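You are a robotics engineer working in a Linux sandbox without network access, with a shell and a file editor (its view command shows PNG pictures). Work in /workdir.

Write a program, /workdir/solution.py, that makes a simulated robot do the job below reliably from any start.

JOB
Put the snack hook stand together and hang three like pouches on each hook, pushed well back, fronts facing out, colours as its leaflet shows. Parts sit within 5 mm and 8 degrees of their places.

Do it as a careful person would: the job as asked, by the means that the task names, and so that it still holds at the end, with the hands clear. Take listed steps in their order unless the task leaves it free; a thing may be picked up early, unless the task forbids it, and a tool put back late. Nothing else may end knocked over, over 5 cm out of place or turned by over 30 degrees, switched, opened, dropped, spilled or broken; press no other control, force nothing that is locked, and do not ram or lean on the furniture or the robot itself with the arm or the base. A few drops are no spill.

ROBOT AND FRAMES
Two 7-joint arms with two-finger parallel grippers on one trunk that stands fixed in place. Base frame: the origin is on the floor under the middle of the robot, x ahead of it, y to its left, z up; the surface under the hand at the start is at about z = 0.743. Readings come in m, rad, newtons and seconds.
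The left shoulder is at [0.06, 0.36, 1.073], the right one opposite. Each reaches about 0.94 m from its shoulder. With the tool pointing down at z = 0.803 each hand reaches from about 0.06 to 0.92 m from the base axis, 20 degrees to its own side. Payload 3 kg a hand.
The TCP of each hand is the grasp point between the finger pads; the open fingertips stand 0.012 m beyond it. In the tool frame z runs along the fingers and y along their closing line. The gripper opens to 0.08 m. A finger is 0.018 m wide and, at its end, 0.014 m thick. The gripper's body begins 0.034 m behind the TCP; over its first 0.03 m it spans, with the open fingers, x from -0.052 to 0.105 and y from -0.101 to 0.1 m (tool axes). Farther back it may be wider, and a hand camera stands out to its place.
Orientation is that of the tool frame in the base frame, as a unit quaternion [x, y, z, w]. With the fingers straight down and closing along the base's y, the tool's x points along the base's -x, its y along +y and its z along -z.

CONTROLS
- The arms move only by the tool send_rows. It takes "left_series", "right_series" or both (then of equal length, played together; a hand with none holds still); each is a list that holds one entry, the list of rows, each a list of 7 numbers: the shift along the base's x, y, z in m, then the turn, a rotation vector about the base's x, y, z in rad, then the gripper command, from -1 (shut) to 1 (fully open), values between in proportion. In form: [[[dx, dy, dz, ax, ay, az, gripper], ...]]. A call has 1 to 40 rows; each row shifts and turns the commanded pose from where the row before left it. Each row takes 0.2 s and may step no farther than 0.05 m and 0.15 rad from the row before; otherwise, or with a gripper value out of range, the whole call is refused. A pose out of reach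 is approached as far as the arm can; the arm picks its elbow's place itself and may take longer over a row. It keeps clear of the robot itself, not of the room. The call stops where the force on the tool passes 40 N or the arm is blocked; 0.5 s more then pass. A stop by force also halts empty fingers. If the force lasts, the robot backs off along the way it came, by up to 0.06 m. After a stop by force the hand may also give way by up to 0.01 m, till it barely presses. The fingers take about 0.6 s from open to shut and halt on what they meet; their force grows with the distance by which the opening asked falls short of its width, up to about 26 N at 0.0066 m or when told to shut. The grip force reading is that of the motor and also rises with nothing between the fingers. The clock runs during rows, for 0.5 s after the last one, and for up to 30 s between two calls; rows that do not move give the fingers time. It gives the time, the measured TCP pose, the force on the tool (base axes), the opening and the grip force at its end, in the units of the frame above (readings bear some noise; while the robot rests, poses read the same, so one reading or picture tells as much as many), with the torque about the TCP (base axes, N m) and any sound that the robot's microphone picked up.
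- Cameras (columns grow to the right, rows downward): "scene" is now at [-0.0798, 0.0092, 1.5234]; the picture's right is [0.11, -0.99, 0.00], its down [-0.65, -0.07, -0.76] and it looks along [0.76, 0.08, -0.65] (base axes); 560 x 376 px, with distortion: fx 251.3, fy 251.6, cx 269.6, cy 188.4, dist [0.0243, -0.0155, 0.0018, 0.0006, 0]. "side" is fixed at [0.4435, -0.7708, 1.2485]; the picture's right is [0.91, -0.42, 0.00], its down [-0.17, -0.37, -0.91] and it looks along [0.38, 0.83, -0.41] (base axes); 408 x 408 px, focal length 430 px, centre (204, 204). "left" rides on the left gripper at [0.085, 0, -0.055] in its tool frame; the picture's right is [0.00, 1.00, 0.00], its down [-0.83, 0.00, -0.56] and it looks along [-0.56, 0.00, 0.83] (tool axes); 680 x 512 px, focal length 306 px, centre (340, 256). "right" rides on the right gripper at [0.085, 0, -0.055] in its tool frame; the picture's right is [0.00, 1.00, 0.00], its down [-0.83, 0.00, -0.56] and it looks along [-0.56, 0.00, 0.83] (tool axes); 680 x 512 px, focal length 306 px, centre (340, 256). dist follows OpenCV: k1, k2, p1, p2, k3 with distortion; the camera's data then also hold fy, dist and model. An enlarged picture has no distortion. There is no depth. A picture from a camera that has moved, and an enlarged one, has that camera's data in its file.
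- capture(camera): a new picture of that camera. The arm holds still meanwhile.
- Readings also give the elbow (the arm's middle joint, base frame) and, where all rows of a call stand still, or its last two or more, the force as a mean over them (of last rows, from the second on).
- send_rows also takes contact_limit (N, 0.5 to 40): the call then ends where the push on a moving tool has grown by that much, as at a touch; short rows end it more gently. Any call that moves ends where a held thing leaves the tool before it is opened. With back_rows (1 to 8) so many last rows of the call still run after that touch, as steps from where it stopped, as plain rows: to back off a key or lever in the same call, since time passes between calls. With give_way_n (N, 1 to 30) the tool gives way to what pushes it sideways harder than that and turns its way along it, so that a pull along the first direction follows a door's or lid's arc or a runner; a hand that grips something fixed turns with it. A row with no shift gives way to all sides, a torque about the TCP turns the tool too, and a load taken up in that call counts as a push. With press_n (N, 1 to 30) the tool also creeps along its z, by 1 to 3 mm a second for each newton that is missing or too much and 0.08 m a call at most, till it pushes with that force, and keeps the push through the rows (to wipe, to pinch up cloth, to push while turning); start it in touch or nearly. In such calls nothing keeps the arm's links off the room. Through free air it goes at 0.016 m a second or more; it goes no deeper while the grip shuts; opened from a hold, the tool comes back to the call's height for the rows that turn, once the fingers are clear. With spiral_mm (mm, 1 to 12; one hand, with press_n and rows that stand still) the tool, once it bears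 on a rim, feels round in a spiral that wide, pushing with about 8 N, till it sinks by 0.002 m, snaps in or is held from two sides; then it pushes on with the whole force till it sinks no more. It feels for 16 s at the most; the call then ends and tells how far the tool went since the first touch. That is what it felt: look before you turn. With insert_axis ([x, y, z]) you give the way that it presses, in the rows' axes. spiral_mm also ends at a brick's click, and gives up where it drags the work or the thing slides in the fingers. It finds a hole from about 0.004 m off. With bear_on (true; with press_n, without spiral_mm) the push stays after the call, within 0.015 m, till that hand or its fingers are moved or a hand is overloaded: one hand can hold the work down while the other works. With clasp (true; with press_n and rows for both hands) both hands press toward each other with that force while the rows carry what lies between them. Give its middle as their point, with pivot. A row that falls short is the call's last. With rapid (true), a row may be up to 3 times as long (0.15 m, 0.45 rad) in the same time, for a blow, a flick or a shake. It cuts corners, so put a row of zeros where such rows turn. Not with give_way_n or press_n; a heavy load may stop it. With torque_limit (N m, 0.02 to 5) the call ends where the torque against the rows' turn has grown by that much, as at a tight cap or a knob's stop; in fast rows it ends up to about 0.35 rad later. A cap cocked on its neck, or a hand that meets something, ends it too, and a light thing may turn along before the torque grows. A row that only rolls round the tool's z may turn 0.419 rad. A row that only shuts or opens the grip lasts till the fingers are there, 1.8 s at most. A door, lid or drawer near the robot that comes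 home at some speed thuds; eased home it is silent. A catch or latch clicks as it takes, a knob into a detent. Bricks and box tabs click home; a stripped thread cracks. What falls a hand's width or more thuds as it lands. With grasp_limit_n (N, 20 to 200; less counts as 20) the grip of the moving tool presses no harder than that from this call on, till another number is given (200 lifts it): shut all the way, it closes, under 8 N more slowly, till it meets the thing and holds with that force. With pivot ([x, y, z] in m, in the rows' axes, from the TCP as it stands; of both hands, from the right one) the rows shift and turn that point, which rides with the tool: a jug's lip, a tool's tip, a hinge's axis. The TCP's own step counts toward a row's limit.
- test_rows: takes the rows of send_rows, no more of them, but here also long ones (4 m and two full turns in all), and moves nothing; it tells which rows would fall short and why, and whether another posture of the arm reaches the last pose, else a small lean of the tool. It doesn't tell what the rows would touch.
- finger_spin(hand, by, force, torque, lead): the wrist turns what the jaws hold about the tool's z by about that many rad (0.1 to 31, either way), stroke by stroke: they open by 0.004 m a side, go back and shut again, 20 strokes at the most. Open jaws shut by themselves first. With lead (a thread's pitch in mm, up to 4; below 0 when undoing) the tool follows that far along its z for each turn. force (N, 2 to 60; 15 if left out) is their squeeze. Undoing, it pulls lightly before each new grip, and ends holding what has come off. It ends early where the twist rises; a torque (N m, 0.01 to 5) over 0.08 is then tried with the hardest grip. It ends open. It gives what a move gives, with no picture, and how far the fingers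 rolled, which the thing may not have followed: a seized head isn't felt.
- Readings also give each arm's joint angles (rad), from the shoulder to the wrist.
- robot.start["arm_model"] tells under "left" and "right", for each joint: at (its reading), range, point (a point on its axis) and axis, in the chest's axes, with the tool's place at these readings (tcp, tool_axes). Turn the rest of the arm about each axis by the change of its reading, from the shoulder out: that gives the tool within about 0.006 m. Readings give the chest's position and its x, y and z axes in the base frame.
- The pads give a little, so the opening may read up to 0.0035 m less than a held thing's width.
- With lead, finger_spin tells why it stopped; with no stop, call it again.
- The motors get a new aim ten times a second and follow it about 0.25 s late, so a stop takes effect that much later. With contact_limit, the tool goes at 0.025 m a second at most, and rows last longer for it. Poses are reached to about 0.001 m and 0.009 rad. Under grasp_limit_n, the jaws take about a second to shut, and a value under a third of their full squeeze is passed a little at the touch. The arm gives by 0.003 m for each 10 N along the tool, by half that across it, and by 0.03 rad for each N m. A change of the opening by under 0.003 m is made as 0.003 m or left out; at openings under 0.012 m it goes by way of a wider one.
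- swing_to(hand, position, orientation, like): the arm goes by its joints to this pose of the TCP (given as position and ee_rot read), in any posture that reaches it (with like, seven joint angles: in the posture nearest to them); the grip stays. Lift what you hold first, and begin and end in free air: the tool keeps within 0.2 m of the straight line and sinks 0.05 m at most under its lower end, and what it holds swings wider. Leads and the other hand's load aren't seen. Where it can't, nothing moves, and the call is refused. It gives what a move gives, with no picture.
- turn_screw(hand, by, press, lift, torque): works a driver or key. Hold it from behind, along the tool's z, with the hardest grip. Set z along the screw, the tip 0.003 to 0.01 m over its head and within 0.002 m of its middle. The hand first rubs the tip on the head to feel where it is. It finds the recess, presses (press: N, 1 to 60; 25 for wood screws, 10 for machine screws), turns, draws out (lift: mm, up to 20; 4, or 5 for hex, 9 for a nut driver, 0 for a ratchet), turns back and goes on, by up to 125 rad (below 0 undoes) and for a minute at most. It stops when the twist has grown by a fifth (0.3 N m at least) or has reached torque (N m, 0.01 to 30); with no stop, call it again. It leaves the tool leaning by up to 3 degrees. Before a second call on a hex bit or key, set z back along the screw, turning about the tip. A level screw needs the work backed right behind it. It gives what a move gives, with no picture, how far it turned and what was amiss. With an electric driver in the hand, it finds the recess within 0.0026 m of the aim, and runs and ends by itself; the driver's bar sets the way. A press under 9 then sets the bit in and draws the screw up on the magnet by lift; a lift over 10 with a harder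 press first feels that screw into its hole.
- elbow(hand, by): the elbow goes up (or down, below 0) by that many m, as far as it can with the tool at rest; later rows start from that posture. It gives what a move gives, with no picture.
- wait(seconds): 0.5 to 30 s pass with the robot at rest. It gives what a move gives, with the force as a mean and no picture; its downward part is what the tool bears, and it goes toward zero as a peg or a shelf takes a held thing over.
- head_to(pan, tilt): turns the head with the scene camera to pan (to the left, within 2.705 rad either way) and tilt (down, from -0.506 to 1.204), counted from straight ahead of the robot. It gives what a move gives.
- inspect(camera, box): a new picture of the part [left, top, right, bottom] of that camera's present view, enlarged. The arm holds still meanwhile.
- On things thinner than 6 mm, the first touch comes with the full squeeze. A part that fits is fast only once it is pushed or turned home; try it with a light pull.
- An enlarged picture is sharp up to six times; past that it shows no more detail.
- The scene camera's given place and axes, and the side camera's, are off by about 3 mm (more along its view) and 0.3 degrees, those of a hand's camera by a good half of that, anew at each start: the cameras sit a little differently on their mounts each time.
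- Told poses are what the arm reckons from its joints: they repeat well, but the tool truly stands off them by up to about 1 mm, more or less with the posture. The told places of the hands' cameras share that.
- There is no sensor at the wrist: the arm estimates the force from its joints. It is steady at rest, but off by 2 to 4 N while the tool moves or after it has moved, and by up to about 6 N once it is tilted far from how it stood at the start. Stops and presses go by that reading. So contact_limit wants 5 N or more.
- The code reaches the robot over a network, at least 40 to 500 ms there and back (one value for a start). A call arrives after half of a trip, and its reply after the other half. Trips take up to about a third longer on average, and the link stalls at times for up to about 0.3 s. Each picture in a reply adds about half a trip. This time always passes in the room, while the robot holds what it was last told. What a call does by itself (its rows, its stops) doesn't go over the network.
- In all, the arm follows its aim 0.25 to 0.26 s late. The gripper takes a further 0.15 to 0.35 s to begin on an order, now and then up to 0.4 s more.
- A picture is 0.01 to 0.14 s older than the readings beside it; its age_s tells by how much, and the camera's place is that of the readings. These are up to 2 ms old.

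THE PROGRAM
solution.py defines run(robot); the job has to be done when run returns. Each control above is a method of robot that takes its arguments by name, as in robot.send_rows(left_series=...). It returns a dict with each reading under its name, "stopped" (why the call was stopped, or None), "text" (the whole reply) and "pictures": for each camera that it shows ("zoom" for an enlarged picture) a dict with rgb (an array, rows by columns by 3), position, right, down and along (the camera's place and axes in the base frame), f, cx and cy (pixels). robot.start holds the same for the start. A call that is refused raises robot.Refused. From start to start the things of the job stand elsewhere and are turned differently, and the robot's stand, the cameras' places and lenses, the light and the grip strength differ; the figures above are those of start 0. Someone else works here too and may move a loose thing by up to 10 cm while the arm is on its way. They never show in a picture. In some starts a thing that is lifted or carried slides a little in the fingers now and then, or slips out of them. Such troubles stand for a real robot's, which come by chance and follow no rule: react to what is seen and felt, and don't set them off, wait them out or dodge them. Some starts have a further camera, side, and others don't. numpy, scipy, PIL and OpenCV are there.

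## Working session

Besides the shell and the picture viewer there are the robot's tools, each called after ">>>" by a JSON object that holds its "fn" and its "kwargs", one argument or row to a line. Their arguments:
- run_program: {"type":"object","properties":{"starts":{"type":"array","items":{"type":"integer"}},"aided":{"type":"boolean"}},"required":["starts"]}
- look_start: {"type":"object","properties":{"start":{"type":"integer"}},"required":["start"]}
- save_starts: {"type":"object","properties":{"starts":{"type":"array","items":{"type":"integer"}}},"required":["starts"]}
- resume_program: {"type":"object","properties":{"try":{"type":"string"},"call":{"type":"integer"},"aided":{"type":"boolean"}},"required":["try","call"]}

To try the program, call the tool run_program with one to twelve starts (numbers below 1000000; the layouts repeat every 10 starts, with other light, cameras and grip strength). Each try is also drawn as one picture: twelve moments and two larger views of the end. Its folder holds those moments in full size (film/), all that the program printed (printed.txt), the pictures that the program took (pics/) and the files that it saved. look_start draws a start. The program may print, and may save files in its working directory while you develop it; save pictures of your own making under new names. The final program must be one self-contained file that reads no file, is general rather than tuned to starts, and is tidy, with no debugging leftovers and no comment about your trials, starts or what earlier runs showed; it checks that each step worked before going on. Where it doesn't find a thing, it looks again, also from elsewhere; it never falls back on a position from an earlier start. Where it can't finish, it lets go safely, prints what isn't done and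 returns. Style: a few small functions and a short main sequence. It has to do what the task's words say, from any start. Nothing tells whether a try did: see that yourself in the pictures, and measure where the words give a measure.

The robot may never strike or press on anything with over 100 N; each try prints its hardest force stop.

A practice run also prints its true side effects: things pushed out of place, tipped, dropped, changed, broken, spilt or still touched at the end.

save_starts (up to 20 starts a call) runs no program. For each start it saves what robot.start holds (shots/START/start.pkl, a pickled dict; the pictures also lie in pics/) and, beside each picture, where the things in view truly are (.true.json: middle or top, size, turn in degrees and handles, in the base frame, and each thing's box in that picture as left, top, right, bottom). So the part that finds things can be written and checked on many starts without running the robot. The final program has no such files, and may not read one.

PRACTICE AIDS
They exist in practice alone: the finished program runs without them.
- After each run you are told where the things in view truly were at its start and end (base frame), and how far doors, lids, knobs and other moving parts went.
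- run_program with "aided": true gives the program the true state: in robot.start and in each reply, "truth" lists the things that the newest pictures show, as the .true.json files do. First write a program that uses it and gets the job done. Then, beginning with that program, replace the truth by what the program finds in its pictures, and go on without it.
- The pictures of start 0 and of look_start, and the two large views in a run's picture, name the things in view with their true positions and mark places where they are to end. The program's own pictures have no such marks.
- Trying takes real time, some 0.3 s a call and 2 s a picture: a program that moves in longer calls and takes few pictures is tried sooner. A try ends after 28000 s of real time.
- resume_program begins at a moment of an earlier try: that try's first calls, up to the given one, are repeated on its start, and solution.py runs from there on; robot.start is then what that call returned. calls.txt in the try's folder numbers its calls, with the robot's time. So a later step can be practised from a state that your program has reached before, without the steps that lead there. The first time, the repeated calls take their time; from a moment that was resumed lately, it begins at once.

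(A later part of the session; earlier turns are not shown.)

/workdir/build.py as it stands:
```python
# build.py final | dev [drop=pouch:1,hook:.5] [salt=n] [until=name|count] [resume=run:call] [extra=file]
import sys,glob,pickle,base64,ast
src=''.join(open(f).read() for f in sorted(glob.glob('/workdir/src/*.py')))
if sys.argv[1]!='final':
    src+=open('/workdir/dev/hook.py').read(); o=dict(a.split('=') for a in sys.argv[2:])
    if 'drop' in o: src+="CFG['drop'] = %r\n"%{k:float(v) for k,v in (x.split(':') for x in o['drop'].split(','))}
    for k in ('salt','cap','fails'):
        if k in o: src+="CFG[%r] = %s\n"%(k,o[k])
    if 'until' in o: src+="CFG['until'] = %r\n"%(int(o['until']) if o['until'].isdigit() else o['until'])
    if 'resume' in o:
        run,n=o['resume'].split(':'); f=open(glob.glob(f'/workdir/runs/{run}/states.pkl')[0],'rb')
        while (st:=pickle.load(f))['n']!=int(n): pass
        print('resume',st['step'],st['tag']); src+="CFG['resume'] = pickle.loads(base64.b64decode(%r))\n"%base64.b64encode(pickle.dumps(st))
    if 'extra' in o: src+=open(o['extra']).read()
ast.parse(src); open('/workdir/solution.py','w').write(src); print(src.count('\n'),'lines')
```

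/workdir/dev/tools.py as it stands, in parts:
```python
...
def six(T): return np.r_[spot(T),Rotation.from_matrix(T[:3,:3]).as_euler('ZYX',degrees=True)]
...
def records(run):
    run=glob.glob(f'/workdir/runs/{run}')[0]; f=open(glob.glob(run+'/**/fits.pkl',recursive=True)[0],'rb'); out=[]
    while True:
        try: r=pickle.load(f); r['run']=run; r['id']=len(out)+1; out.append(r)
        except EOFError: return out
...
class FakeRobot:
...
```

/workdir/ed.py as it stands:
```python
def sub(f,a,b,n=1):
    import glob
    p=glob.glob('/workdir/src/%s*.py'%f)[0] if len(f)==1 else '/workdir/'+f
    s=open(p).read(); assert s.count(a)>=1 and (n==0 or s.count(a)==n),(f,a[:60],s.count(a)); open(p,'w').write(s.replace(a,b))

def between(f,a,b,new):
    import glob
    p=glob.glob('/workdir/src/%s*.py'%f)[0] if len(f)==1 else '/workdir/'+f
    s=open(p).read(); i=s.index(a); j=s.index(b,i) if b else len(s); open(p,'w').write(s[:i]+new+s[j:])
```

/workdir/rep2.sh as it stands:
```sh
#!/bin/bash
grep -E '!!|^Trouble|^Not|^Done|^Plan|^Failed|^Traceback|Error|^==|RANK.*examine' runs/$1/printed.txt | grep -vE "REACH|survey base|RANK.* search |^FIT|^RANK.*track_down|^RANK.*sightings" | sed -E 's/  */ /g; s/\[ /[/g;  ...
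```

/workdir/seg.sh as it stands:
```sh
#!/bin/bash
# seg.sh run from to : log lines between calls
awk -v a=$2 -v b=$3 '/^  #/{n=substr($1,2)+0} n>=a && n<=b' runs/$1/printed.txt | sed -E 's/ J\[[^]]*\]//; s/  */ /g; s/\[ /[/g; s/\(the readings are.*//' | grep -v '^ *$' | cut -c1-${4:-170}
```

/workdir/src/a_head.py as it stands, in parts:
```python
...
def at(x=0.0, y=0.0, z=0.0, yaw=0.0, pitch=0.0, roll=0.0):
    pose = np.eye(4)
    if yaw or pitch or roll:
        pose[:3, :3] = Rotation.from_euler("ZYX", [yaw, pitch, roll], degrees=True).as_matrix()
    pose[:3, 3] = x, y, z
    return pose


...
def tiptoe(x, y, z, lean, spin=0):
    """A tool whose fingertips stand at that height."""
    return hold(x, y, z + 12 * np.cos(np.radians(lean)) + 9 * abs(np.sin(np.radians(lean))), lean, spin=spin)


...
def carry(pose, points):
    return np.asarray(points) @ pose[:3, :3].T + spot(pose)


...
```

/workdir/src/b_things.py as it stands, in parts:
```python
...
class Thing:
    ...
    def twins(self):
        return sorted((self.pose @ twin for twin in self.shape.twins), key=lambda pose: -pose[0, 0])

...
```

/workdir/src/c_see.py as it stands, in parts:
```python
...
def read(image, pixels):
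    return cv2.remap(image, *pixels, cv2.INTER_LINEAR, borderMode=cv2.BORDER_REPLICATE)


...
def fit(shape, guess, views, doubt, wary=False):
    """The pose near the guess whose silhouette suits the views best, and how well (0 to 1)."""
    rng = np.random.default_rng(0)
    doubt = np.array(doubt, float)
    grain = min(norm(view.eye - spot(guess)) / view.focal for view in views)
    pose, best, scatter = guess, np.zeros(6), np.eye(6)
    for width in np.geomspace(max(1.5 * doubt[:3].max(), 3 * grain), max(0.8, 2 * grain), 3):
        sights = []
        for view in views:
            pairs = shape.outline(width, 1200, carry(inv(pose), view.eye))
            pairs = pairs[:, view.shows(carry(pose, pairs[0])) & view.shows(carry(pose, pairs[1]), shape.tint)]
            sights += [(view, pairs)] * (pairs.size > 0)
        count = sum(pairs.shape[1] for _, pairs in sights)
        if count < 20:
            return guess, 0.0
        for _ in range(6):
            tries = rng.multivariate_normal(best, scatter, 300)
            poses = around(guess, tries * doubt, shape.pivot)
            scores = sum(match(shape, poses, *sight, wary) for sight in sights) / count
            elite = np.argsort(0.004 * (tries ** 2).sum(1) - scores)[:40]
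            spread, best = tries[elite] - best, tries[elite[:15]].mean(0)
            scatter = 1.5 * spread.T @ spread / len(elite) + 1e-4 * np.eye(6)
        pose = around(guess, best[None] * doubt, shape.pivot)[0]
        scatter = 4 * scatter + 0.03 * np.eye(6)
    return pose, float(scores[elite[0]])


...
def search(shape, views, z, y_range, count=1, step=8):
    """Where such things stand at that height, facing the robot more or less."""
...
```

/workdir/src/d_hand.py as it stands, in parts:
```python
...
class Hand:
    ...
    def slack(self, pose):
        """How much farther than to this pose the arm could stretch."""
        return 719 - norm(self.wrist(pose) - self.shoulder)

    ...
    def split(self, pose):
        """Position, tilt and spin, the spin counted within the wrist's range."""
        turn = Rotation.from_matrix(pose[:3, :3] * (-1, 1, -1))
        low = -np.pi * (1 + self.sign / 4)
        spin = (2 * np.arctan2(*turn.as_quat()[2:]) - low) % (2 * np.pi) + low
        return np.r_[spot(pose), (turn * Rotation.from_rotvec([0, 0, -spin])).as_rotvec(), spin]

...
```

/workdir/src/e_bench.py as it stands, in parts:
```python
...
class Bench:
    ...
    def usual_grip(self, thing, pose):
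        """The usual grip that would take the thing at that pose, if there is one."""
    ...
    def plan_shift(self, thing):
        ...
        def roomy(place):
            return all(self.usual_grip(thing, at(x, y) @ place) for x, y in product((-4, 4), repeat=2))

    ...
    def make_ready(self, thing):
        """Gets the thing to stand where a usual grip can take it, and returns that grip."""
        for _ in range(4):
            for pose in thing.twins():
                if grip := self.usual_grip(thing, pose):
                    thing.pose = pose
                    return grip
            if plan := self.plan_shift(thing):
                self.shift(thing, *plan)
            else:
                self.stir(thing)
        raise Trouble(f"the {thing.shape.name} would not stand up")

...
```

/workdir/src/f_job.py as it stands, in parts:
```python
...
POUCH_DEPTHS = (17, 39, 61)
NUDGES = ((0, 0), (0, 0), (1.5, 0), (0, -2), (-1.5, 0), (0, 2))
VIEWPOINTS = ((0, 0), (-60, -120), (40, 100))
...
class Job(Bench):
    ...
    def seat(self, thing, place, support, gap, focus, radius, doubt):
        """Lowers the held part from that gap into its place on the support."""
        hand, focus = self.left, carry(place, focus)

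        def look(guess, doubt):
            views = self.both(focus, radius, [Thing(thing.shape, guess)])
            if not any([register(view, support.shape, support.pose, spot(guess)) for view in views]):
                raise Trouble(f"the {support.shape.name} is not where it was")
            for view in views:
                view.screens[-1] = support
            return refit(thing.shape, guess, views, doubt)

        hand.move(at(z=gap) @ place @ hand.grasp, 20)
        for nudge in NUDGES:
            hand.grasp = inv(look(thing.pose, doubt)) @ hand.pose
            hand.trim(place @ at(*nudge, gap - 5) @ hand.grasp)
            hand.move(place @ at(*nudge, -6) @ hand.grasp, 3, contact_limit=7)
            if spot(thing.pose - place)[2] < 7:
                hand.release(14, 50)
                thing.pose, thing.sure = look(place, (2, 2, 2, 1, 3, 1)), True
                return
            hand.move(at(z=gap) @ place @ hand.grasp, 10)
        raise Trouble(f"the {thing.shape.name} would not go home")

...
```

```bash
cd /workdir && ./rep2.sh 039_start102 170; grep stir runs/039_start102/printed.txt | cut -c1-110; ./seg.sh 038_start106 180 225 175 | grep -E "FIT|STOP|Trouble" | head -24
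```

```text
== pouch 7 green 0 #519 774s
Plan #534 STIR green pouch [-58 -19 38 1 1 88]
Plan #561 14s green pouch right w66 from [599 -13 8] tilt 96 tool 3 -> [660 -225] yaw 0 tilt 96 tool 2
Plan #592 13s green pouch left w66 from [659 -224 10] tilt 95 tool 50 -> [660 -225] yaw 119 tilt 0 tool 45
Plan #624 10s green pouch right w2 from [662 -226 55] tilt 1 tool 1 -> [660 -225] yaw 0 tilt 0 tool 0
T: the green pouch would not stand up
  #535 821s L make_ready/stir/grip n3 p[ 520.3  519.7 1103.2] F[-0.7 -0.1 -0.7] w0.0 J[ 0.  -0.2 -0.4  2.2 -0.
  #536 824s L make_ready/stir/travel n12 p[ 639.6   35.6 1028.5] F[2.8 1.3 0.3] w0.0 J[ 0.3  0.2  0.2  2.1 -1.
  #537 826s L make_ready/stir/travel n5 p[641.6  36.  837.8] F[-0.4  1.2 -0.5] w0.0 J[-0.   0.7  0.6  2.  -1.9
  #538 827s L make_ready/stir/travel n1 p[660.1  35.5 837.4] F[1.3 1.3 0. ] w0.0 J[-0.   0.7  0.6  1.9 -1.9  0
  #539 829s L fetch/make_ready/stir n7 p[677.7  35.8 819.5] F[-0.3 -0.9 -0.4] w0.0 J[-0.   0.8  0.6  1.8 -2.  
  #540 832s L fetch/make_ready/stir n12 p[633.5  34.8 819.4] F[3.4 1.2 0.1] w0.0 J[-0.1  0.8  0.7  2.  -2.   0
  #541 834s L fetch/make_ready/stir n7 p[615.1  34.3 837.5] F[ 0.  -0.1 -0.9] w0.0 J[-0.2  0.7  0.8  2.  -2.  
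 #184 297s L mount_bar/mount/seat n13 p[778.9 46.4 963.7] F[-0.1 -0.4 1.7] w4.9 STOP touch 
FIT 54 register pair of uprights 0.00 at [729.7 47.2 743.7 -0.7 0. 0. ] d [0. 0. 0. -0. 0. 0.] 
FIT 55 register pair of uprights 0.71 at [730.2 46.5 739.1 -1.3 0. 0. ] d [0.5 -0.7 -4.6 -0.6 0. 0. ] 
FIT 56 seat cross bar 0.74 at [779.7 48.2 963.4 -0.7 0.3 2.5] d [-0.5 1. 0.4 -0.1 0. 3.1] err[-0.3 0.2 0.4 0.3 0.3 2.5] tilt 3
 #191 304s L mount_bar/mount/seat n13 p[782.2 46.9 964.4] F[-1. 0.3 -1.6] w4.7 STOP touch 
FIT 57 register pair of uprights 0.00 at [729.7 47.2 743.7 -0.7 0. 0. ] d [0. 0. 0. -0. 0. 0.] 
FIT 58 register pair of uprights 0.76 at [730.8 47. 739.2 -1.2 0. 0. ] d [1. -0.2 -4.5 -0.5 0. 0. ] 
FIT 59 seat cross bar 0.72 at [778.9 45.4 964.2 -0.1 0.1 -2. ] d [0.4 -0.7 -0.5 0.3 0. -2.6] err[-0.1 -1.6 0.2 -0.1 0.1 -2. ] tilt 2
 #198 310s L mount_bar/mount/seat n13 p[780.4 44.6 972.3] F[-1.6 0.4 0.9] w4.7 STOP touch 
FIT 60 register pair of uprights 0.00 at [729.7 47.2 743.7 -0.7 0. 0. ] d [0. 0. 0. -0. 0. 0.] 
FIT 61 register pair of uprights 0.75 at [730.6 46.9 739.1 -1.3 0. 0. ] d [0.8 -0.3 -4.6 -0.5 0. 0. ] 
FIT 62 seat cross bar 0.76 at [779.1 46.7 963.8 -0.6 0.1 0.3] d [-0.1 -0.1 0.9 -0.1 -0. -0. ] err[0.1 -0.3 0.8 -0.6 0.1 0.3] tilt 1
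 #205 315s L mount_bar/mount/seat n13 p[779.5 46.6 972.3] F[-0.1 1.3 -0.4] w4.7 STOP touch 
FIT 63 register pair of uprights 0.00 at [729.7 47.2 743.7 -0.7 0. 0. ] d [0. 0. 0. -0. 0. 0.] 
FIT 64 register pair of uprights 0.75 at [730.5 46.9 739. -1.2 0. 0. ] d [0.8 -0.3 -4.7 -0.5 0. 0. ] 
FIT 65 seat cross bar 0.73 at [778.5 47.5 962.5 -0.4 0.1 0.4] d [0.4 0.4 -0.7 -0. 0. 0. ] err[0.5 -0.5 0.5 -0.4 0.1 0.4] tilt 1
 #212 321s L mount_bar/mount/seat n13 p[778.8 47.7 964.1] F[-0.5 -1. 0.8] w4.9 STOP touch 
Trouble with the cross bar: the cross bar would not go home
FIT 67 survey base 0.72 at [729.8 47.1 743.7 -0.7 0. 0. ] d [-0. 0.2 0. 0. 0. 0. ] err[-3.2 -3.9 1.7 0.3 0. 0. ] tilt 0 !!OFF
FIT 68 register pair of uprights 0.00 at [729.8 47.1 743.7 -0.7 0. 0. ] d [0. 0. 0. -0. 0. 0.] 
FIT 69 register pair of uprights 0.72 at [729.7 46.5 739.1 -1.4 0. 0. ] d [-0. -0.7 -4.6 -0.7 0. 0. ] 
FIT 70 seat cross bar 0.75 at [779.4 48.1 964.6 -1. -0.1 2.9] d [-0.3 1. 0.3 -0.2 0. 3. ] err[0.4 0.1 0.6 -0. -0.1 2.9] tilt 3
```

```bash
cd /workdir && cat > t47.py <<'E'
exec(open('/workdir/dev/tools.py').read())
import re
np.set_printoptions(precision=1,floatmode='fixed',sign=' ')
for run in sum((names(p) for p in sys.argv[1:]),[]):
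    R=records(run); L=open('runs/'+run+'/printed.txt').read().split('\n')
    e=lambda r:six(inv(r['truths'][0][0])@r['pose'])[:4]
    sv=[r for r in R if r['kind']=='fit' and r['who'][-1]=='survey']
    j=Job(FakeRobot()); T=[(min(j.left.slack(sv[0]['pose']@tiptoe(-40,50,8,l)),10),-l) for l in range(0,26,5)]
    F=re.search(r'F(\[[^]]*\])',next(l for l in L if 'get_bearings/feel n' in l))[1]
    rg=[r for r in R if r['kind']=='fit' and r['who'][-1]=='register' and r['shape'][0]=='base' and r['truths']]
    if not rg: continue
    last=[r for r in sv if r['id']<rg[0]['id']][-1]
    def sock(r,y): return carry(inv(r['truths'][0][0])@r['pose'],(50,y,38))-(50,y,38)
    print(run[-3:],'lean %2d'%-max(T)[1],F.split()[-1].strip(']').rjust(4),'survey',e(last),'L0',sock(rg[0],-135),'R0',sock(rg[1],-135),'L1',sock(rg[-2],135),'R1',sock(rg[-1],135),'nbar',sum('mount_bar/mount/seat' in l and 'STOP' in l for l in L))
E
python t47.py '034*' '037*' '038*'
```

```text
t80 lean  0  0.9 survey [-1.1 -1.2  0.2 -0.1] L0 [-2.1 -0.8 -0.1] R0 [-2.2 -1.1 -0.9] L1 [-1.0 -1.1 -0.2] R1 [-1.9 -1.3 -0.3] nbar 1
t81 lean  0  2.6 survey [-0.6 -1.1  0.6 -0.0] L0 [-0.7 -1.2  0.6] R0 [-2.5  0.6  0.3] L1 [-2.4 -1.4  0.4] R1 [-2.3  0.8 -0.0] nbar 1
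t82 lean  0 -0.4 survey [ 0.3 -1.5  0.5 -0.3] L0 [-3.2 -1.0  0.1] R0 [-0.3 -1.2  0.5] L1 [-1.3 -0.8 -0.2] R1 [ 1.6 -1.1  0.5] nbar 1
t83 lean  0  0.6 survey [-1.0 -0.2  0.5 -0.1] L0 [-3.6 -0.3  0.1] R0 [-0.7  0.0  0.2] L1 [-3.0 -0.9 -0.0] R1 [ 0.3 -0.2  0.4] nbar 1
t84 lean  0  1.8 survey [-1.7  1.1  0.1 -0.1] L0 [-2.3  1.2 -0.1] R0 [-1.1 -0.2 -0.8] L1 [-2.4  0.8 -0.4] R1 [-1.7 -0.4 -1.0] nbar 1
t85 lean  0 -0.1 survey [-0.8 -1.8  1.6 -0.1] L0 [-1.6 -1.6  1.5] R0 [-3.3 -2.9  0.5] L1 [-1.2 -0.0  1.7] R1 [-2.1 -3.0  0.2] nbar 1
t86 lean  0 -0.4 survey [ 0.2 -1.7  0.8 -0.3] L0 [-3.2 -3.0  0.5] R0 [-1.1 -2.8 -0.8] L1 [-0.6 -1.5  0.5] R1 [ 0.6 -3.1  0.2] nbar 1
t87 lean  0  1.6 survey [-1.5  0.7  0.9 -0.3] L0 [-3.8 -2.6  0.8] R0 [-3.2 -0.5  0.4] L1 [-2.1 -1.3  0.9] R1 [-2.1  0.1  0.2] nbar 1
t88 lean  0      survey [-0.9 -1.6  1.3  0.0] L0 [-2.1 -1.5  1.2] R0 [-0.7 -2.5  0.7] L1 [-1.7 -1.3  1.0] R1 [-1.1 -3.1  1.0] nbar 1
t89 lean  0 -0.4 survey [-0.6  1.9  0.4 -0.1] L0 [-2.2  0.4  0.3] R0 [-1.4  0.3 -0.3] L1 [-1.7  0.4  0.2] R1 [-1.4  0.8 -0.5] nbar 0
t90 lean  0  0.6 survey [ 0.5 -0.6  0.1  0.3] L0 [-0.1  0.6 -0.0] R0 [ 1.8 -0.3 -0.4] L1 [-2.0  0.4 -0.1] R1 [-0.2 -0.8 -0.2] nbar 1
t91 lean  0  0.7 survey [ 0.1 -1.3 -0.1 -0.2] L0 [-2.0 -0.6 -0.3] R0 [-0.1 -2.5 -1.9] L1 [-1.3 -0.5 -0.4] R1 [ 0.4 -3.1 -0.7] nbar 1
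t92 lean  0  0.8 survey [-2.4 -1.0  0.4 -0.5] L0 [-3.9 -1.6  0.2] R0 [-2.1 -2.4 -0.3] L1 [-1.6  0.2  0.0] R1 [-0.4 -2.2 -0.4] nbar 1
t93 lean  0  1.8 survey [-1.1 -0.1  0.8  0.4] L0 [-0.4  0.3  0.8] R0 [-0.3 -1.3  0.2] L1 [-3.5  0.3  0.7] R1 [-2.0 -0.6 -0.0] nbar 1
t94 lean  0  0.2 survey [-1.1 -0.1  0.1  0.4] L0 [-0.4  0.5  0.0] R0 [ 0.7 -0.6 -0.0] L1 [-3.2  0.3 -0.0] R1 [-1.8 -1.0  0.1] nbar 1
t95 lean  0  1.3 survey [-2.2 -0.6  1.1 -0.4] L0 [-3.3  0.1  1.1] R0 [-2.7 -3.5  0.4] L1 [-2.2  0.3  1.0] R1 [-0.6 -4.0  0.4] nbar 1
t96 lean  0  0.5 survey [-1.7  1.0  0.3 -0.1] L0 [-3.5  0.2  0.0] R0 [-2.8 -1.4 -1.2] L1 [-1.4  0.3  0.7] R1 [-1.6 -1.2 -1.1] nbar 1
t97 lean  0 -0.6 survey [-0.9 -0.5  0.0 -0.3] L0 [-2.5  0.3  0.0] R0 [-2.3 -1.2 -0.3] L1 [-1.8  0.5  0.1] R1 [-0.1 -1.1 -0.9] nbar 1
t98 lean  0  0.6 survey [-1.3 -1.3  0.7 -0.3] L0 [-2.3 -0.1  0.5] R0 [-0.2 -2.4  0.7] L1 [-2.0 -0.8 -0.1] R1 [-0.9 -1.8 -0.5] nbar 1
t99 lean  0  0.3 survey [-0.0 -0.6 -1.0 -0.1] L0 [-2.2  1.0 -1.3] R0 [ 1.2 -0.8 -1.1] L1 [-3.1  0.8 -1.6] R1 [ 1.2 -1.8 -0.9] nbar 1
100 lean  0  1.2 survey [ 0.7 -0.0  0.7 -0.2] L0 [-1.9  0.5  0.2] R0 [-0.8 -0.6 -0.0] L1 [-1.7  0.2  0.1] R1 [ 0.4 -0.7  0.3] nbar 1
101 lean  0  1.8 survey [-0.2 -0.2  0.8 -0.3] L0 [-2.8 -2.4  0.2] R0 [-1.0 -1.9 -1.3] L1 [-0.9 -0.7  0.7] R1 [-0.2 -2.2 -0.0] nbar 1
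102 lean  0  0.2 survey [-1.3 -0.7  0.2 -0.5] L0 [-3.9 -0.7 -0.1] R0 [-1.2 -2.5 -0.2] L1 [-1.8 -0.7 -0.0] R1 [ 0.5 -2.8  0.1] nbar 1
103 lean  0      survey [-0.8 -0.2  0.2 -0.1] L0 [-0.3 -1.0  0.2] R0 [-1.6 -3.7 -0.5] L1 [-1.6  0.6 -0.1] R1 [-1.7 -3.4 -1.0] nbar 1
104 lean  0  0.1 survey [-0.2 -0.3  0.1 -0.3] L0 [-2.0 -0.3 -0.2] R0 [-0.8  0.3 -0.0] L1 [-0.6  0.3  0.1] R1 [ 0.3  0.2 -0.5] nbar 1
105 lean  0  0.7 survey [-1.7  0.4 -0.2  0.3] L0 [-2.4  0.4 -0.4] R0 [-2.3  0.1 -1.0] L1 [-4.2  0.1 -0.4] R1 [-3.3 -0.4 -1.1] nbar 1
106 lean  0  1.8 survey [-3.2 -3.8  1.7  0.3] L0 [-3.6 -2.4  1.6] R0 [-3.6 -6.1  0.4] L1 [-3.5 -1.3  1.2] R1 [-3.8 -7.0  0.4] nbar 7
107 lean  0  0.4 survey [ 0.6 -2.3  0.3 -0.3] L0 [-1.9 -1.7 -0.5] R0 [-0.7 -3.4  0.2] L1 [-0.0 -1.8  0.4] R1 [ 1.4 -2.7  0.2] nbar 1
108 lean  0  0.3 survey [-1.6 -0.4  1.4  0.5] L0 [ 0.4  1.2  1.5] R0 [-3.1 -2.4  0.7] L1 [-2.3  1.4  1.1] R1 [-3.9 -3.4  0.1] nbar 1
109 lean  0 -1.6 survey [-0.2 -0.4 -0.5 -0.0] L0 [-3.7 -0.2 -0.3] R0 [-0.1  0.4 -0.3] L1 [-2.1  0.5 -0.6] R1 [-0.1  0.9 -0.4] nbar 1
```

```bash
cd /workdir && python - <<'E'
from ed import *
sub('e','self.usual_grip(thing, at(x, y) @ place) for x, y','self.usual_grip(thing, at(x, y) @ place @ at(yaw=x)) for x, y')
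sub('e','''        for _ in range(4):
            for pose in thing.twins():''','''        for _ in range(6):
            for pose in thing.twins():''')
sub('f','NUDGES = ((0, 0), (0, 0), (1.5, 0), (0, -2), (-1.5, 0), (0, 2))','NUDGES = np.array([(0, 0), (0, 0), (1, 1), (1, -1), (-1, 1), (-1, -1)])')
sub('f','for nudge in NUDGES:','for nudge in NUDGES * (1.5 + self.setbacks):')
E
python build.py dev drop=mix:1 salt=5 fails=3 cap=4200
```

```text
1544 lines
```

>>> {"fn": "run_program", "kwargs": {
  "starts": [110,111,112,113,114,115,116,117,118,119],
  "aided": true
}}

```text
start 110: the program ran to its end; ended at 2605 s after 1311 calls; force stops 0; side effects: hook bar was dropped, not set down; picture: runs/040_start110/film.png
truly, at the start (base frame, m): hook stand base middle [0.741, 0.129, 0.756], turned -91.0 degrees; square upright middle [0.65, 0.613, 0.849], turned -79.0 degrees; square upright middle [0.662, 0.554, 0.849], turned -79.0 degrees; cross bar middle [0.913, 0.341, 0.753], turned -104.0 degrees; display hook middle [0.67, 0.424, 0.771], turned -57.0 degrees; pea snack pouch middle [0.733, -0.219, 0.798], turned -81.0 degrees; pea snack pouch middle [0.798, -0.284, 0.798], turned -81.0 degrees; pea snack pouch middle [0.831, -0.131, 0.798], turned -81.0 degrees; display hook middle [0.697, 0.382, 0.771], turned -57.0 degrees; haw sweet pouch middle [0.743, -0.292, 0.798], turned -81.0 degrees; haw sweet pouch middle [0.776, -0.139, 0.798], turned -81.0 degrees; haw sweet pouch middle [0.841, -0.203, 0.798], turned -81.0 degrees; display hook middle [0.725, 0.34, 0.771], turned -57.0 degrees; peanut snack pouch middle [0.722, -0.147, 0.798], turned -81.0 degrees; peanut snack pouch middle [0.787, -0.211, 0.798], turned -81.0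 degrees; peanut snack pouch middle [0.852, -0.276, 0.798], turned -81.0 degrees
truly, at the end (base frame, m): hook stand base middle [0.686, 0.123, 0.756], turned -92.0 degrees; square upright middle [0.739, 0.256, 0.846], turned -92.0 degrees; square upright middle [0.727, -0.014, 0.846], turned 88.0 degrees; cross bar middle [0.73, 0.121, 0.938], turned -92.0 degrees; display hook middle [0.684, 0.203, 0.932], turned -92.0 degrees; pea snack pouch middle [0.714, 0.201, 0.88], turned -92.0 degrees; pea snack pouch middle [0.696, 0.202, 0.878], turned -93.0 degrees; pea snack pouch middle [0.675, 0.202, 0.876], turned -92.0 degrees; display hook middle [0.68, 0.123, 0.932], turned -92.0 degrees; haw sweet pouch middle [0.711, 0.121, 0.88], turned -92.0 degrees; haw sweet pouch middle [0.693, 0.122, 0.878], turned -92.0 degrees; haw sweet pouch middle [0.671, 0.121, 0.876], turned -93.0 degrees; display hook middle [0.677, 0.043, 0.932], turned -92.0 degrees; peanut snack pouch middle [0.709, 0.041, 0.881], turned -93.0 degrees; peanut snack pouch middle [0.691, 0.041, 0.879], turned -92.0 degrees; peanut snack pouch middle [0.668, 0.043, 0.876], turned -93.0 degrees

start 111: the program ran to its end; ended at 128 s after 91 calls; force stops 0; side effects: none; picture: runs/040_start111/film.png
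truly, at the start (base frame, m): hook stand base middle [0.783, 0.034, 0.754], turned -93.0 degrees; square upright middle [0.74, 0.528, 0.847], turned -64.0 degrees; square upright middle [0.767, 0.474, 0.847], turned -64.0 degrees; cross bar middle [0.923, 0.383, 0.751], turned -68.0 degrees; display hook middle [0.765, 0.353, 0.768], turned -121.0 degrees; pea snack pouch middle [0.745, -0.285, 0.796], turned -101.0 degrees; pea snack pouch middle [0.785, -0.368, 0.796], turned -101.0 degrees; pea snack pouch middle [0.868, -0.236, 0.796], turned -101.0 degrees; display hook middle [0.739, 0.31, 0.768], turned -121.0 degrees; haw sweet pouch middle [0.731, -0.357, 0.796], turned -101.0 degrees; haw sweet pouch middle [0.814, -0.225, 0.796], turned -101.0 degrees; haw sweet pouch middle [0.853, -0.307, 0.796], turned -101.0 degrees; display hook middle [0.713, 0.267, 0.768], turned -121.0 degrees; peanut snack pouch middle [0.76, -0.214, 0.796], turned -101.0 degrees; peanut snack pouch middle [0.799, -0.296, 0.796], turned -101.0 degrees; peanut snack pouch middle [0.839, -0.379, 0.796], turned -101.0 degrees
truly, at the end (base frame, m): hook stand base middle [0.849, -0.012, 0.754], turned -90.0 degrees; square upright middle [0.74, 0.528, 0.847], turned -64.0 degrees; square upright middle [0.767, 0.474, 0.847], turned -64.0 degrees; cross bar middle [0.923, 0.383, 0.751], turned -68.0 degrees; display hook middle [0.765, 0.353, 0.768], turned -121.0 degrees; pea snack pouch middle [0.745, -0.285, 0.796], turned -101.0 degrees; pea snack pouch middle [0.785, -0.368, 0.796], turned -101.0 degrees; pea snack pouch middle [0.868, -0.236, 0.796], turned -101.0 degrees; display hook middle [0.739, 0.31, 0.768], turned -121.0 degrees; haw sweet pouch middle [0.731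, -0.357, 0.796], turned -101.0 degrees; haw sweet pouch middle [0.814, -0.225, 0.796], turned -101.0 degrees; haw sweet pouch middle [0.853, -0.307, 0.796], turned -101.0 degrees; display hook middle [0.713, 0.267, 0.768], turned -121.0 degrees; peanut snack pouch middle [0.76, -0.214, 0.796], turned -101.0 degrees; peanut snack pouch middle [0.799, -0.296, 0.796], turned -101.0 degrees; peanut snack pouch middle [0.839, -0.379, 0.796], turned -101.0 degrees

start 112: the program ran to its end; ended at 2365 s after 1267 calls; force stops 0; side effects: none; picture: runs/040_start112/film.png
truly, at the start (base frame, m): hook stand base middle [0.719, 0.016, 0.75], turned -89.0 degrees; square upright middle [0.813, 0.467, 0.843], turned -110.0 degrees; square upright middle [0.792, 0.41, 0.843], turned -110.0 degrees; cross bar middle [0.918, 0.356, 0.747], turned -84.0 degrees; display hook middle [0.751, 0.322, 0.764], turned -100.0 degrees; pea snack pouch middle [0.769, -0.284, 0.792], turned -115.0 degrees; pea snack pouch middle [0.787, -0.374, 0.792], turned -115.0 degrees; pea snack pouch middle [0.899, -0.265, 0.792], turned -115.0 degrees; display hook middle [0.743, 0.273, 0.764], turned -100.0 degrees; haw sweet pouch middle [0.738, -0.35, 0.792], turned -115.0 degrees; haw sweet pouch middle [0.849, -0.241, 0.792], turned -115.0 degrees; haw sweet pouch middle [0.868, -0.331, 0.792], turned -115.0 degrees; display hook middle [0.735, 0.224, 0.764], turned -100.0 degrees; peanut snack pouch middle [0.799, -0.218, 0.792], turned -115.0 degrees; peanut snack pouch middle [0.818, -0.307, 0.792], turned -115.0 degrees; peanut snack pouch middle [0.837, -0.397, 0.792], turned -115.0 degrees
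truly, at the end (base frame, m): hook stand base middle [0.719, 0.016, 0.75], turned -89.0 degrees; square upright middle [0.765, 0.151, 0.839], turned -89.0 degrees; square upright middle [0.768, -0.119, 0.839], turned -89.0 degrees; cross bar middle [0.764, 0.016, 0.931], turned 91.0 degrees; display hook middle [0.713, 0.096, 0.925], turned -89.0 degrees; pea snack pouch middle [0.743, 0.099, 0.874], turned -90.0 degrees; pea snack pouch middle [0.725, 0.097, 0.872], turned -90.0 degrees; pea snack pouch middle [0.706, 0.098, 0.869], turned -90.0 degrees; display hook middle [0.714, 0.015, 0.925], turned -89.0 degrees; haw sweet pouch middle [0.744, 0.018, 0.874], turned -90.0 degrees; haw sweet pouch middle [0.726, 0.017, 0.872], turned -90.0 degrees; haw sweet pouch middle [0.707, 0.017, 0.869], turned -89.0 degrees; display hook middle [0.715, -0.064, 0.925], turned -89.0 degrees; peanut snack pouch middle [0.745, -0.062, 0.874], turned -89.0 degrees; peanut snack pouch middle [0.727, -0.062, 0.872], turned -90.0 degrees; peanut snack pouch middle [0.706, -0.065, 0.869], turned -90.0 degrees

start 113: the program ran to its end; ended at 288 s after 218 calls; force stops 0; side effects: none; picture: runs/040_start113/film.png
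truly, at the start (base frame, m): hook stand base middle [0.815, 0.141, 0.749], turned -82.0 degrees; square upright middle [0.657, 0.585, 0.842], turned -111.0 degrees; square upright middle [0.636, 0.53, 0.842], turned -111.0 degrees; cross bar middle [0.947, 0.402, 0.746], turned -101.0 degrees; display hook middle [0.579, 0.415, 0.763], turned -72.0 degrees; pea snack pouch middle [0.694, -0.189, 0.791], turned -73.0 degrees; pea snack pouch middle [0.768, -0.243, 0.791], turned -73.0 degrees; pea snack pouch middle [0.779, -0.087, 0.791], turned -73.0 degrees; display hook middle [0.594, 0.368, 0.763], turned -72.0 degrees; haw sweet pouch middle [0.715, -0.259, 0.791], turned -73.0 degrees; haw sweet pouch middle [0.726, -0.103, 0.791], turned -73.0 degrees; haw sweet pouch middle [0.8, -0.157, 0.791], turned -73.0 degrees; display hook middle [0.61, 0.32, 0.763], turned -72.0 degrees; peanut snack pouch middle [0.673, -0.119, 0.791], turned -73.0 degrees; peanut snack pouch middle [0.747, -0.173, 0.791], turned -73.0 degrees; peanut snack pouch middle [0.82, -0.227, 0.791], turned -73.0 degrees
truly, at the end (base frame, m): hook stand base middle [0.716, 0.129, 0.749], turned -83.0 degrees; square upright middle [0.698, 0.372, 0.83], turned -90.0 degrees; square upright middle [0.782, 0.002, 0.838], turned -83.0 degrees; cross bar middle [0.907, 0.409, 0.746], turned -101.0 degrees; display hook middle [0.579, 0.415, 0.763], turned -72.0 degrees; pea snack pouch middle [0.694, -0.189, 0.791], turned -73.0 degrees; pea snack pouch middle [0.768, -0.243, 0.791], turned -73.0 degrees; pea snack pouch middle [0.779, -0.087, 0.791], turned -73.0 degrees; display hook middle [0.594, 0.368, 0.763], turned -72.0 degrees; haw sweet pouch middle [0.715, -0.259, 0.791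], turned -73.0 degrees; haw sweet pouch middle [0.726, -0.103, 0.791], turned -73.0 degrees; haw sweet pouch middle [0.8, -0.157, 0.791], turned -73.0 degrees; display hook middle [0.61, 0.32, 0.763], turned -72.0 degrees; peanut snack pouch middle [0.673, -0.119, 0.791], turned -73.0 degrees; peanut snack pouch middle [0.747, -0.173, 0.791], turned -73.0 degrees; peanut snack pouch middle [0.82, -0.227, 0.791], turned -73.0 degrees

start 114: the program ran to its end; ended at 2504 s after 1239 calls; force stops 0; side effects: none; picture: runs/040_start114/film.png
truly, at the start (base frame, m): hook stand base middle [0.808, 0.138, 0.756], turned -90.0 degrees; square upright middle [0.734, 0.606, 0.849], turned -108.0 degrees; square upright middle [0.715, 0.549, 0.849], turned -108.0 degrees; cross bar middle [0.846, 0.477, 0.753], turned -81.0 degrees; display hook middle [0.67, 0.455, 0.771], turned -82.0 degrees; pea snack pouch middle [0.657, -0.177, 0.798], turned -88.0 degrees; pea snack pouch middle [0.715, -0.248, 0.798], turned -88.0 degrees; pea snack pouch middle [0.765, -0.101, 0.798], turned -88.0 degrees; display hook middle [0.677, 0.405, 0.771], turned -82.0 degrees; haw sweet pouch middle [0.66, -0.25, 0.798], turned -88.0 degrees; haw sweet pouch middle [0.71, -0.102, 0.798], turned -88.0 degrees; haw sweet pouch middle [0.767, -0.173, 0.798], turned -88.0 degrees; display hook middle [0.684, 0.356, 0.771], turned -82.0 degrees; peanut snack pouch middle [0.655, -0.104, 0.798], turned -88.0 degrees; peanut snack pouch middle [0.712, -0.175, 0.798], turned -88.0 degrees; peanut snack pouch middle [0.77, -0.246, 0.798], turned -88.0 degrees
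truly, at the end (base frame, m): hook stand base middle [0.715, 0.132, 0.756], turned -82.0 degrees; square upright middle [0.743, 0.273, 0.846], turned -82.0 degrees; square upright middle [0.78, 0.005, 0.846], turned -82.0 degrees; cross bar middle [0.758, 0.138, 0.938], turned -82.0 degrees; display hook middle [0.698, 0.211, 0.932], turned -82.0 degrees; pea snack pouch middle [0.729, 0.218, 0.88], turned -67.0 degrees; pea snack pouch middle [0.711, 0.213, 0.878], turned -69.0 degrees; pea snack pouch middle [0.689, 0.212, 0.876], turned -82.0 degrees; display hook middle [0.709, 0.132, 0.932], turned -82.0 degrees; haw sweet pouch middle [0.739, 0.138, 0.88], turned -83.0 degrees; haw sweet pouch middle [0.722, 0.135, 0.878], turned -83.0 degrees; haw sweet pouch middle [0.7, 0.131, 0.876], turned -82.0 degrees; display hook middle [0.72, 0.052, 0.932], turned -82.0 degrees; peanut snack pouch middle [0.75, 0.058, 0.88], turned -82.0 degrees; peanut snack pouch middle [0.733, 0.054, 0.878], turned -83.0 degrees; peanut snack pouch middle [0.712, 0.052, 0.876], turned -82.0 degrees

start 115: the program ran to its end; ended at 1788 s after 896 calls; force stops 0; side effects: hanging peas is still touched; hanging nuts is still touched; picture: runs/040_start115/film.png
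truly, at the start (base frame, m): hook stand base middle [0.751, 0.128, 0.751], turned -84.0 degrees; square upright middle [0.538, 0.449, 0.844], turned -72.0 degrees; square upright middle [0.556, 0.392, 0.844], turned -72.0 degrees; cross bar middle [0.876, 0.328, 0.748], turned -70.0 degrees; display hook middle [0.697, 0.418, 0.765], turned -70.0 degrees; pea snack pouch middle [0.69, -0.236, 0.793], turned -84.0 degrees; pea snack pouch middle [0.752, -0.304, 0.793], turned -84.0 degrees; pea snack pouch middle [0.793, -0.153, 0.793], turned -84.0 degrees; display hook middle [0.714, 0.371, 0.765], turned -70.0 degrees; haw sweet pouch middle [0.697, -0.309, 0.793], turned -84.0 degrees; haw sweet pouch middle [0.738, -0.158, 0.793], turned -84.0 degrees; haw sweet pouch middle [0.8, -0.226, 0.793], turned -84.0 degrees; display hook middle [0.731, 0.324, 0.765], turned -70.0 degrees; peanut snack pouch middle [0.684, -0.163, 0.793], turned -84.0 degrees; peanut snack pouch middle [0.745, -0.231, 0.793], turned -84.0 degrees; peanut snack pouch middle [0.806, -0.299, 0.793], turned -84.0 degrees
truly, at the end (base frame, m): hook stand base middle [0.746, 0.103, 0.751], turned -86.0 degrees; square upright middle [0.785, 0.241, 0.84], turned -86.0 degrees; square upright middle [0.806, -0.028, 0.84], turned -86.0 degrees; cross bar middle [0.795, 0.106, 0.932], turned 94.0 degrees; display hook middle [0.74, 0.182, 0.928], turned -86.0 degrees; pea snack pouch middle [0.77, 0.185, 0.875], turned -85.0 degrees; pea snack pouch middle [0.573, 0.179, 0.739], turned -72.0 degrees; pea snack pouch middle [0.792, -0.153, 0.793], turned -84.0 degrees; display hook middle [0.746, 0.102, 0.928], turned -86.0 degrees; haw sweet pouch middle [0.775, 0.102, 0.875], turned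 -85.0 degrees; haw sweet pouch middle [0.737, -0.158, 0.793], turned -84.0 degrees; haw sweet pouch middle [0.799, -0.226, 0.793], turned -84.0 degrees; display hook middle [0.752, 0.023, 0.928], turned -86.0 degrees; peanut snack pouch middle [0.57, 0.071, 0.739], turned -179.0 degrees; peanut snack pouch middle [0.617, -0.04, 0.739], turned -33.0 degrees; peanut snack pouch middle [0.805, -0.299, 0.793], turned -84.0 degrees

start 116: the program ran to its end; ended at 1534 s after 754 calls; force stops 0; side effects: display hook is still touched; picture: runs/040_start116/film.png
truly, at the start (base frame, m): hook stand base middle [0.772, 0.027, 0.761], turned -92.0 degrees; square upright middle [0.781, 0.536, 0.854], turned -108.0 degrees; square upright middle [0.762, 0.479, 0.854], turned -108.0 degrees; cross bar middle [0.886, 0.425, 0.758], turned -86.0 degrees; display hook middle [0.692, 0.344, 0.776], turned -69.0 degrees; pea snack pouch middle [0.765, -0.284, 0.803], turned -110.0 degrees; pea snack pouch middle [0.792, -0.372, 0.803], turned -110.0 degrees; pea snack pouch middle [0.894, -0.254, 0.803], turned -110.0 degrees; display hook middle [0.71, 0.297, 0.776], turned -69.0 degrees; haw sweet pouch middle [0.74, -0.353, 0.803], turned -110.0 degrees; haw sweet pouch middle [0.842, -0.235, 0.803], turned -110.0 degrees; haw sweet pouch middle [0.868, -0.322, 0.803], turned -110.0 degrees; display hook middle [0.728, 0.251, 0.776], turned -69.0 degrees; peanut snack pouch middle [0.791, -0.216, 0.803], turned -110.0 degrees; peanut snack pouch middle [0.817, -0.303, 0.803], turned -110.0 degrees; peanut snack pouch middle [0.843, -0.391, 0.803], turned -110.0 degrees
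truly, at the end (base frame, m): hook stand base middle [0.735, 0.051, 0.761], turned -91.0 degrees; square upright middle [0.79, 0.183, 0.851], turned -90.0 degrees; square upright middle [0.779, -0.086, 0.851], turned -91.0 degrees; cross bar middle [0.794, 0.046, 0.935], turned -89.0 degrees; display hook middle [0.675, 0.13, 0.761], turned -100.0 degrees; pea snack pouch middle [0.765, -0.284, 0.803], turned -110.0 degrees; pea snack pouch middle [0.792, -0.372, 0.803], turned -110.0 degrees; pea snack pouch middle [0.894, -0.254, 0.803], turned -110.0 degrees; display hook middle [0.736, 0.131, 0.982], turned -92.0 degrees; haw sweet pouch middle [0.74, -0.353, 0.803], turned -110.0 degrees; haw sweet pouch middle [0.842, -0.235, 0.803], turned -110.0 degrees; haw sweet pouch middle [0.868, -0.322, 0.803], turned -110.0 degrees; display hook middle [0.702, -0.149, 0.754], turned 61.0 degrees; peanut snack pouch middle [0.791, -0.216, 0.803], turned -110.0 degrees; peanut snack pouch middle [0.817, -0.303, 0.803], turned -110.0 degrees; peanut snack pouch middle [0.843, -0.391, 0.803], turned -110.0 degrees

start 117: the program ran to its end; ended at 2045 s after 886 calls; force stops 1, the hardest at 47 N; side effects: display hook is still touched; picture: runs/040_start117/film.png
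truly, at the start (base frame, m): hook stand base middle [0.713, 0.061, 0.768], turned -73.0 degrees; square upright middle [0.711, 0.561, 0.861], turned -83.0 degrees; square upright middle [0.718, 0.501, 0.861], turned -83.0 degrees; cross bar middle [0.926, 0.33, 0.765], turned -92.0 degrees; display hook middle [0.669, 0.372, 0.782], turned -94.0 degrees; pea snack pouch middle [0.716, -0.286, 0.81], turned -91.0 degrees; pea snack pouch middle [0.769, -0.361, 0.81], turned -91.0 degrees; pea snack pouch middle [0.828, -0.216, 0.81], turned -91.0 degrees; display hook middle [0.665, 0.322, 0.782], turned -94.0 degrees; haw sweet pouch middle [0.714, -0.359, 0.81], turned -91.0 degrees; haw sweet pouch middle [0.773, -0.215, 0.81], turned -91.0 degrees; haw sweet pouch middle [0.826, -0.289, 0.81], turned -91.0 degrees; display hook middle [0.662, 0.272, 0.782], turned -94.0 degrees; peanut snack pouch middle [0.718, -0.213, 0.81], turned -91.0 degrees; peanut snack pouch middle [0.771, -0.288, 0.81], turned -91.0 degrees; peanut snack pouch middle [0.824, -0.362, 0.81], turned -91.0 degrees
truly, at the end (base frame, m): hook stand base middle [0.713, 0.061, 0.768], turned -73.0 degrees; square upright middle [0.719, 0.204, 0.857], turned -73.0 degrees; square upright middle [0.801, -0.051, 0.857], turned -74.0 degrees; cross bar middle [0.769, 0.083, 0.938], turned 104.0 degrees; display hook middle [0.689, 0.135, 0.987], turned -73.0 degrees; pea snack pouch middle [0.716, -0.286, 0.81], turned -91.0 degrees; pea snack pouch middle [0.769, -0.361, 0.81], turned -91.0 degrees; pea snack pouch middle [0.828, -0.216, 0.81], turned -91.0 degrees; display hook middle [0.661, -0.22, 0.774], turned 3.0 degrees; haw sweet pouch middle [0.714, -0.359, 0.81], turned -91.0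 degrees; haw sweet pouch middle [0.773, -0.215, 0.81], turned -91.0 degrees; haw sweet pouch middle [0.826, -0.289, 0.81], turned -91.0 degrees; display hook middle [0.659, -0.22, 0.761], turned -1.0 degrees; peanut snack pouch middle [0.718, -0.213, 0.81], turned -91.0 degrees; peanut snack pouch middle [0.771, -0.288, 0.81], turned -91.0 degrees; peanut snack pouch middle [0.824, -0.362, 0.81], turned -91.0 degrees

start 118: the program ran to its end; ended at 2013 s after 1132 calls; force stops 0; side effects: none; picture: runs/040_start118/film.png
truly, at the start (base frame, m): hook stand base middle [0.793, -0.021, 0.758], turned -82.0 degrees; square upright middle [0.651, 0.46, 0.851], turned -106.0 degrees; square upright middle [0.635, 0.403, 0.851], turned -106.0 degrees; cross bar middle [0.794, 0.347, 0.755], turned -97.0 degrees; display hook middle [0.669, 0.317, 0.773], turned -93.0 degrees; pea snack pouch middle [0.712, -0.341, 0.8], turned -77.0 degrees; pea snack pouch middle [0.782, -0.4, 0.8], turned -77.0 degrees; pea snack pouch middle [0.803, -0.245, 0.8], turned -77.0 degrees; display hook middle [0.667, 0.267, 0.773], turned -93.0 degrees; haw sweet pouch middle [0.729, -0.412, 0.8], turned -77.0 degrees; haw sweet pouch middle [0.75, -0.258, 0.8], turned -77.0 degrees; haw sweet pouch middle [0.819, -0.316, 0.8], turned -77.0 degrees; display hook middle [0.665, 0.217, 0.773], turned -93.0 degrees; peanut snack pouch middle [0.696, -0.27, 0.8], turned -77.0 degrees; peanut snack pouch middle [0.766, -0.329, 0.8], turned -77.0 degrees; peanut snack pouch middle [0.836, -0.388, 0.8], turned -77.0 degrees
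truly, at the end (base frame, m): hook stand base middle [0.71, 0.014, 0.758], turned -88.0 degrees; square upright middle [0.752, 0.151, 0.848], turned -88.0 degrees; square upright middle [0.763, -0.119, 0.848], turned -88.0 degrees; cross bar middle [0.754, 0.016, 0.94], turned -88.0 degrees; display hook middle [0.701, 0.094, 0.934], turned -88.0 degrees; pea snack pouch middle [0.734, 0.093, 0.883], turned -88.0 degrees; pea snack pouch middle [0.716, 0.094, 0.881], turned -88.0 degrees; pea snack pouch middle [0.695, 0.093, 0.878], turned -88.0 degrees; display hook middle [0.705, 0.014, 0.934], turned -88.0 degrees; haw sweet pouch middle [0.736, 0.016, 0.883], turned -88.0 degrees; haw sweet pouch middle [0.719, 0.014, 0.881], turned -88.0 degrees; haw sweet pouch middle [0.699, 0.013, 0.878], turned -88.0 degrees; display hook middle [0.708, -0.065, 0.934], turned -88.0 degrees; peanut snack pouch middle [0.74, -0.065, 0.883], turned -87.0 degrees; peanut snack pouch middle [0.722, -0.065, 0.881], turned -88.0 degrees; peanut snack pouch middle [0.701, -0.066, 0.878], turned -88.0 degrees

start 119: the program ran to its end; ended at 2248 s after 1229 calls; force stops 0; side effects: none; picture: runs/040_start119/film.png
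truly, at the start (base frame, m): hook stand base middle [0.781, 0.002, 0.76], turned -98.0 degrees; square upright middle [0.688, 0.448, 0.853], turned -99.0 degrees; square upright middle [0.679, 0.389, 0.853], turned -99.0 degrees; cross bar middle [0.909, 0.331, 0.757], turned -99.0 degrees; display hook middle [0.756, 0.319, 0.774], turned -87.0 degrees; pea snack pouch middle [0.768, -0.331, 0.802], turned -113.0 degrees; pea snack pouch middle [0.789, -0.42, 0.802], turned -113.0 degrees; pea snack pouch middle [0.898, -0.309, 0.802], turned -113.0 degrees; display hook middle [0.758, 0.269, 0.774], turned -87.0 degrees; haw sweet pouch middle [0.738, -0.398, 0.802], turned -113.0 degrees; haw sweet pouch middle [0.848, -0.287, 0.802], turned -113.0 degrees; haw sweet pouch middle [0.868, -0.376, 0.802], turned -113.0 degrees; display hook middle [0.76, 0.219, 0.774], turned -87.0 degrees; peanut snack pouch middle [0.797, -0.265, 0.802], turned -113.0 degrees; peanut snack pouch middle [0.818, -0.354, 0.802], turned -113.0 degrees; peanut snack pouch middle [0.839, -0.443, 0.802], turned -113.0 degrees
truly, at the end (base frame, m): hook stand base middle [0.725, 0.039, 0.76], turned -94.0 degrees; square upright middle [0.782, 0.17, 0.849], turned -94.0 degrees; square upright middle [0.762, -0.099, 0.849], turned -94.0 degrees; cross bar middle [0.769, 0.035, 0.941], turned -94.0 degrees; display hook middle [0.726, 0.119, 0.935], turned -94.0 degrees; pea snack pouch middle [0.758, 0.117, 0.884], turned -95.0 degrees; pea snack pouch middle [0.74, 0.121, 0.882], turned -94.0 degrees; pea snack pouch middle [0.721, 0.122, 0.88], turned -95.0 degrees; display hook middle [0.72, 0.039, 0.935], turned -94.0 degrees; haw sweet pouch middle [0.751, 0.039, 0.884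], turned -93.0 degrees; haw sweet pouch middle [0.733, 0.04, 0.882], turned -95.0 degrees; haw sweet pouch middle [0.713, 0.042, 0.879], turned -94.0 degrees; display hook middle [0.714, -0.041, 0.935], turned -94.0 degrees; peanut snack pouch middle [0.744, -0.04, 0.884], turned -94.0 degrees; peanut snack pouch middle [0.727, -0.039, 0.882], turned -95.0 degrees; peanut snack pouch middle [0.707, -0.038, 0.879], turned -95.0 degrees
```

```bash
cd /workdir; for s in 111 113 116 117; do echo "#### $s"; ./rep2.sh 040_start$s 150 | grep -v "^==" | uniq | head -19; done
```

```text
#### 111
T: the base was not felt
T: the base is out of reach
Failed drawing the base within reach
Not done: 15
#### 113
T: the left hand fell short
Failed the left upright
Not done: 14
#### 116
 #78 114s L mount/fetch/travel n19 p[731 -78 993]: the held thing left the tool
 #111 185s L fetch/pick/rise n5 p[734 -23 991] INJ
Plan #166 10s cross bar left w35 from [885 425 12] tilt 0 tool 17 -> [620 150] yaw 0 tilt 0 tool 17
 #179 321s L shift/put_down/travel n26 p[732 265 1042] INJ
Plan #205 13s cross bar left w5 from [807 317 42] tilt 12 tool 3 -> [620 150] yaw 0 tilt 0 tool 8
 #253 471s L mount_upright/mount/seat n19 p[784 185 968] INJ
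 #295 545s L mount_bar/mount/seat n13 p[784 48 958] INJ
 #334 619s L mount/fetch/travel n11 p[743 51 1012] INJ
Plan #357 11s hook left w22 from [687 138 8] tilt 3 tool 21 -> [620 150] yaw -89 tilt 0 tool 17
 #402 780s L mount/fetch/travel n15 p[705 0 986]: the held thing left the tool
Plan #426 16s hook left w11 from [668 103 15] tilt 162 tool 44 -> [689 53] yaw 58 tilt 89 tool 36
Plan #455 10s hook right w11 from [680 61 12] tilt 89 tool 45 -> [660 150] yaw -150 tilt 89 tool 44
Plan #487 10s hook right w11 from [658 151 8] tilt 73 tool 37 -> [620 150] yaw 89 tilt 0 tool 36
T: the cross bar is not where it was
Failed the right hook
 #574 1156s L mount_hook/mount/seat n3 p[783 49 996] INJ
T: the cross bar is not where it was
Failed the middle hook
 #664 1340s L mount/fetch/travel n9 p[735 131 996] INJ
#### 117
 #52 68s L mount/seat/trim n1 p[796 -56 992] INJ
Plan #84 9s cross bar left w35 from [925 329 13] tilt 0 tool 26 -> [580 450] yaw 0 tilt 0 tool 26
 #97 181s L shift/put_down/travel n29 p[842 358 1050] INJ
Plan #119 9s cross bar left w35 from [889 337 13] tilt 0 tool 17 -> [780 375] yaw 0 tilt 0 tool 18
 #164 332s L mount/fetch/travel n13 p[673 188 1000] INJ
 #231 462s L fetch/pick/rise n5 p[778 374 826 ] INJ
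 #295 578s L mount/fetch/travel n10 p[730 39 1018] INJ
T: the hook was not found
Plan #511 10s hook left w22 from [716 168 11] tilt 2 tool 15 -> [780 375] yaw 89 tilt 0 tool 18
Plan #543 10s hook left w11 from [754 378 4] tilt 1 tool 1 -> [780 375] yaw 89 tilt 0 tool 0
T: the hook would not go home
Failed the right hook
 #653 1532s L mount/fetch/travel n6 p[705 316 1018] INJ
Plan #675 13s hook left w3 from [657 318 25] tilt 1 tool 26 -> [780 450] yaw 89 tilt 0 tool 27
T: the cross bar is not where it was
Failed the middle hook
 #770 1773s L fetch/pick/trim n2 p[723 366 811]: the force on the tool passed its limit at 47 N 
T: stopped in row 2 (left hand): the force on the tool passed its limit at 47 N 
Plan #793 11s hook left w3 from [660 369 25] tilt 1 tool 35 -> [780 375] yaw 89 tilt 0 tool 36
```

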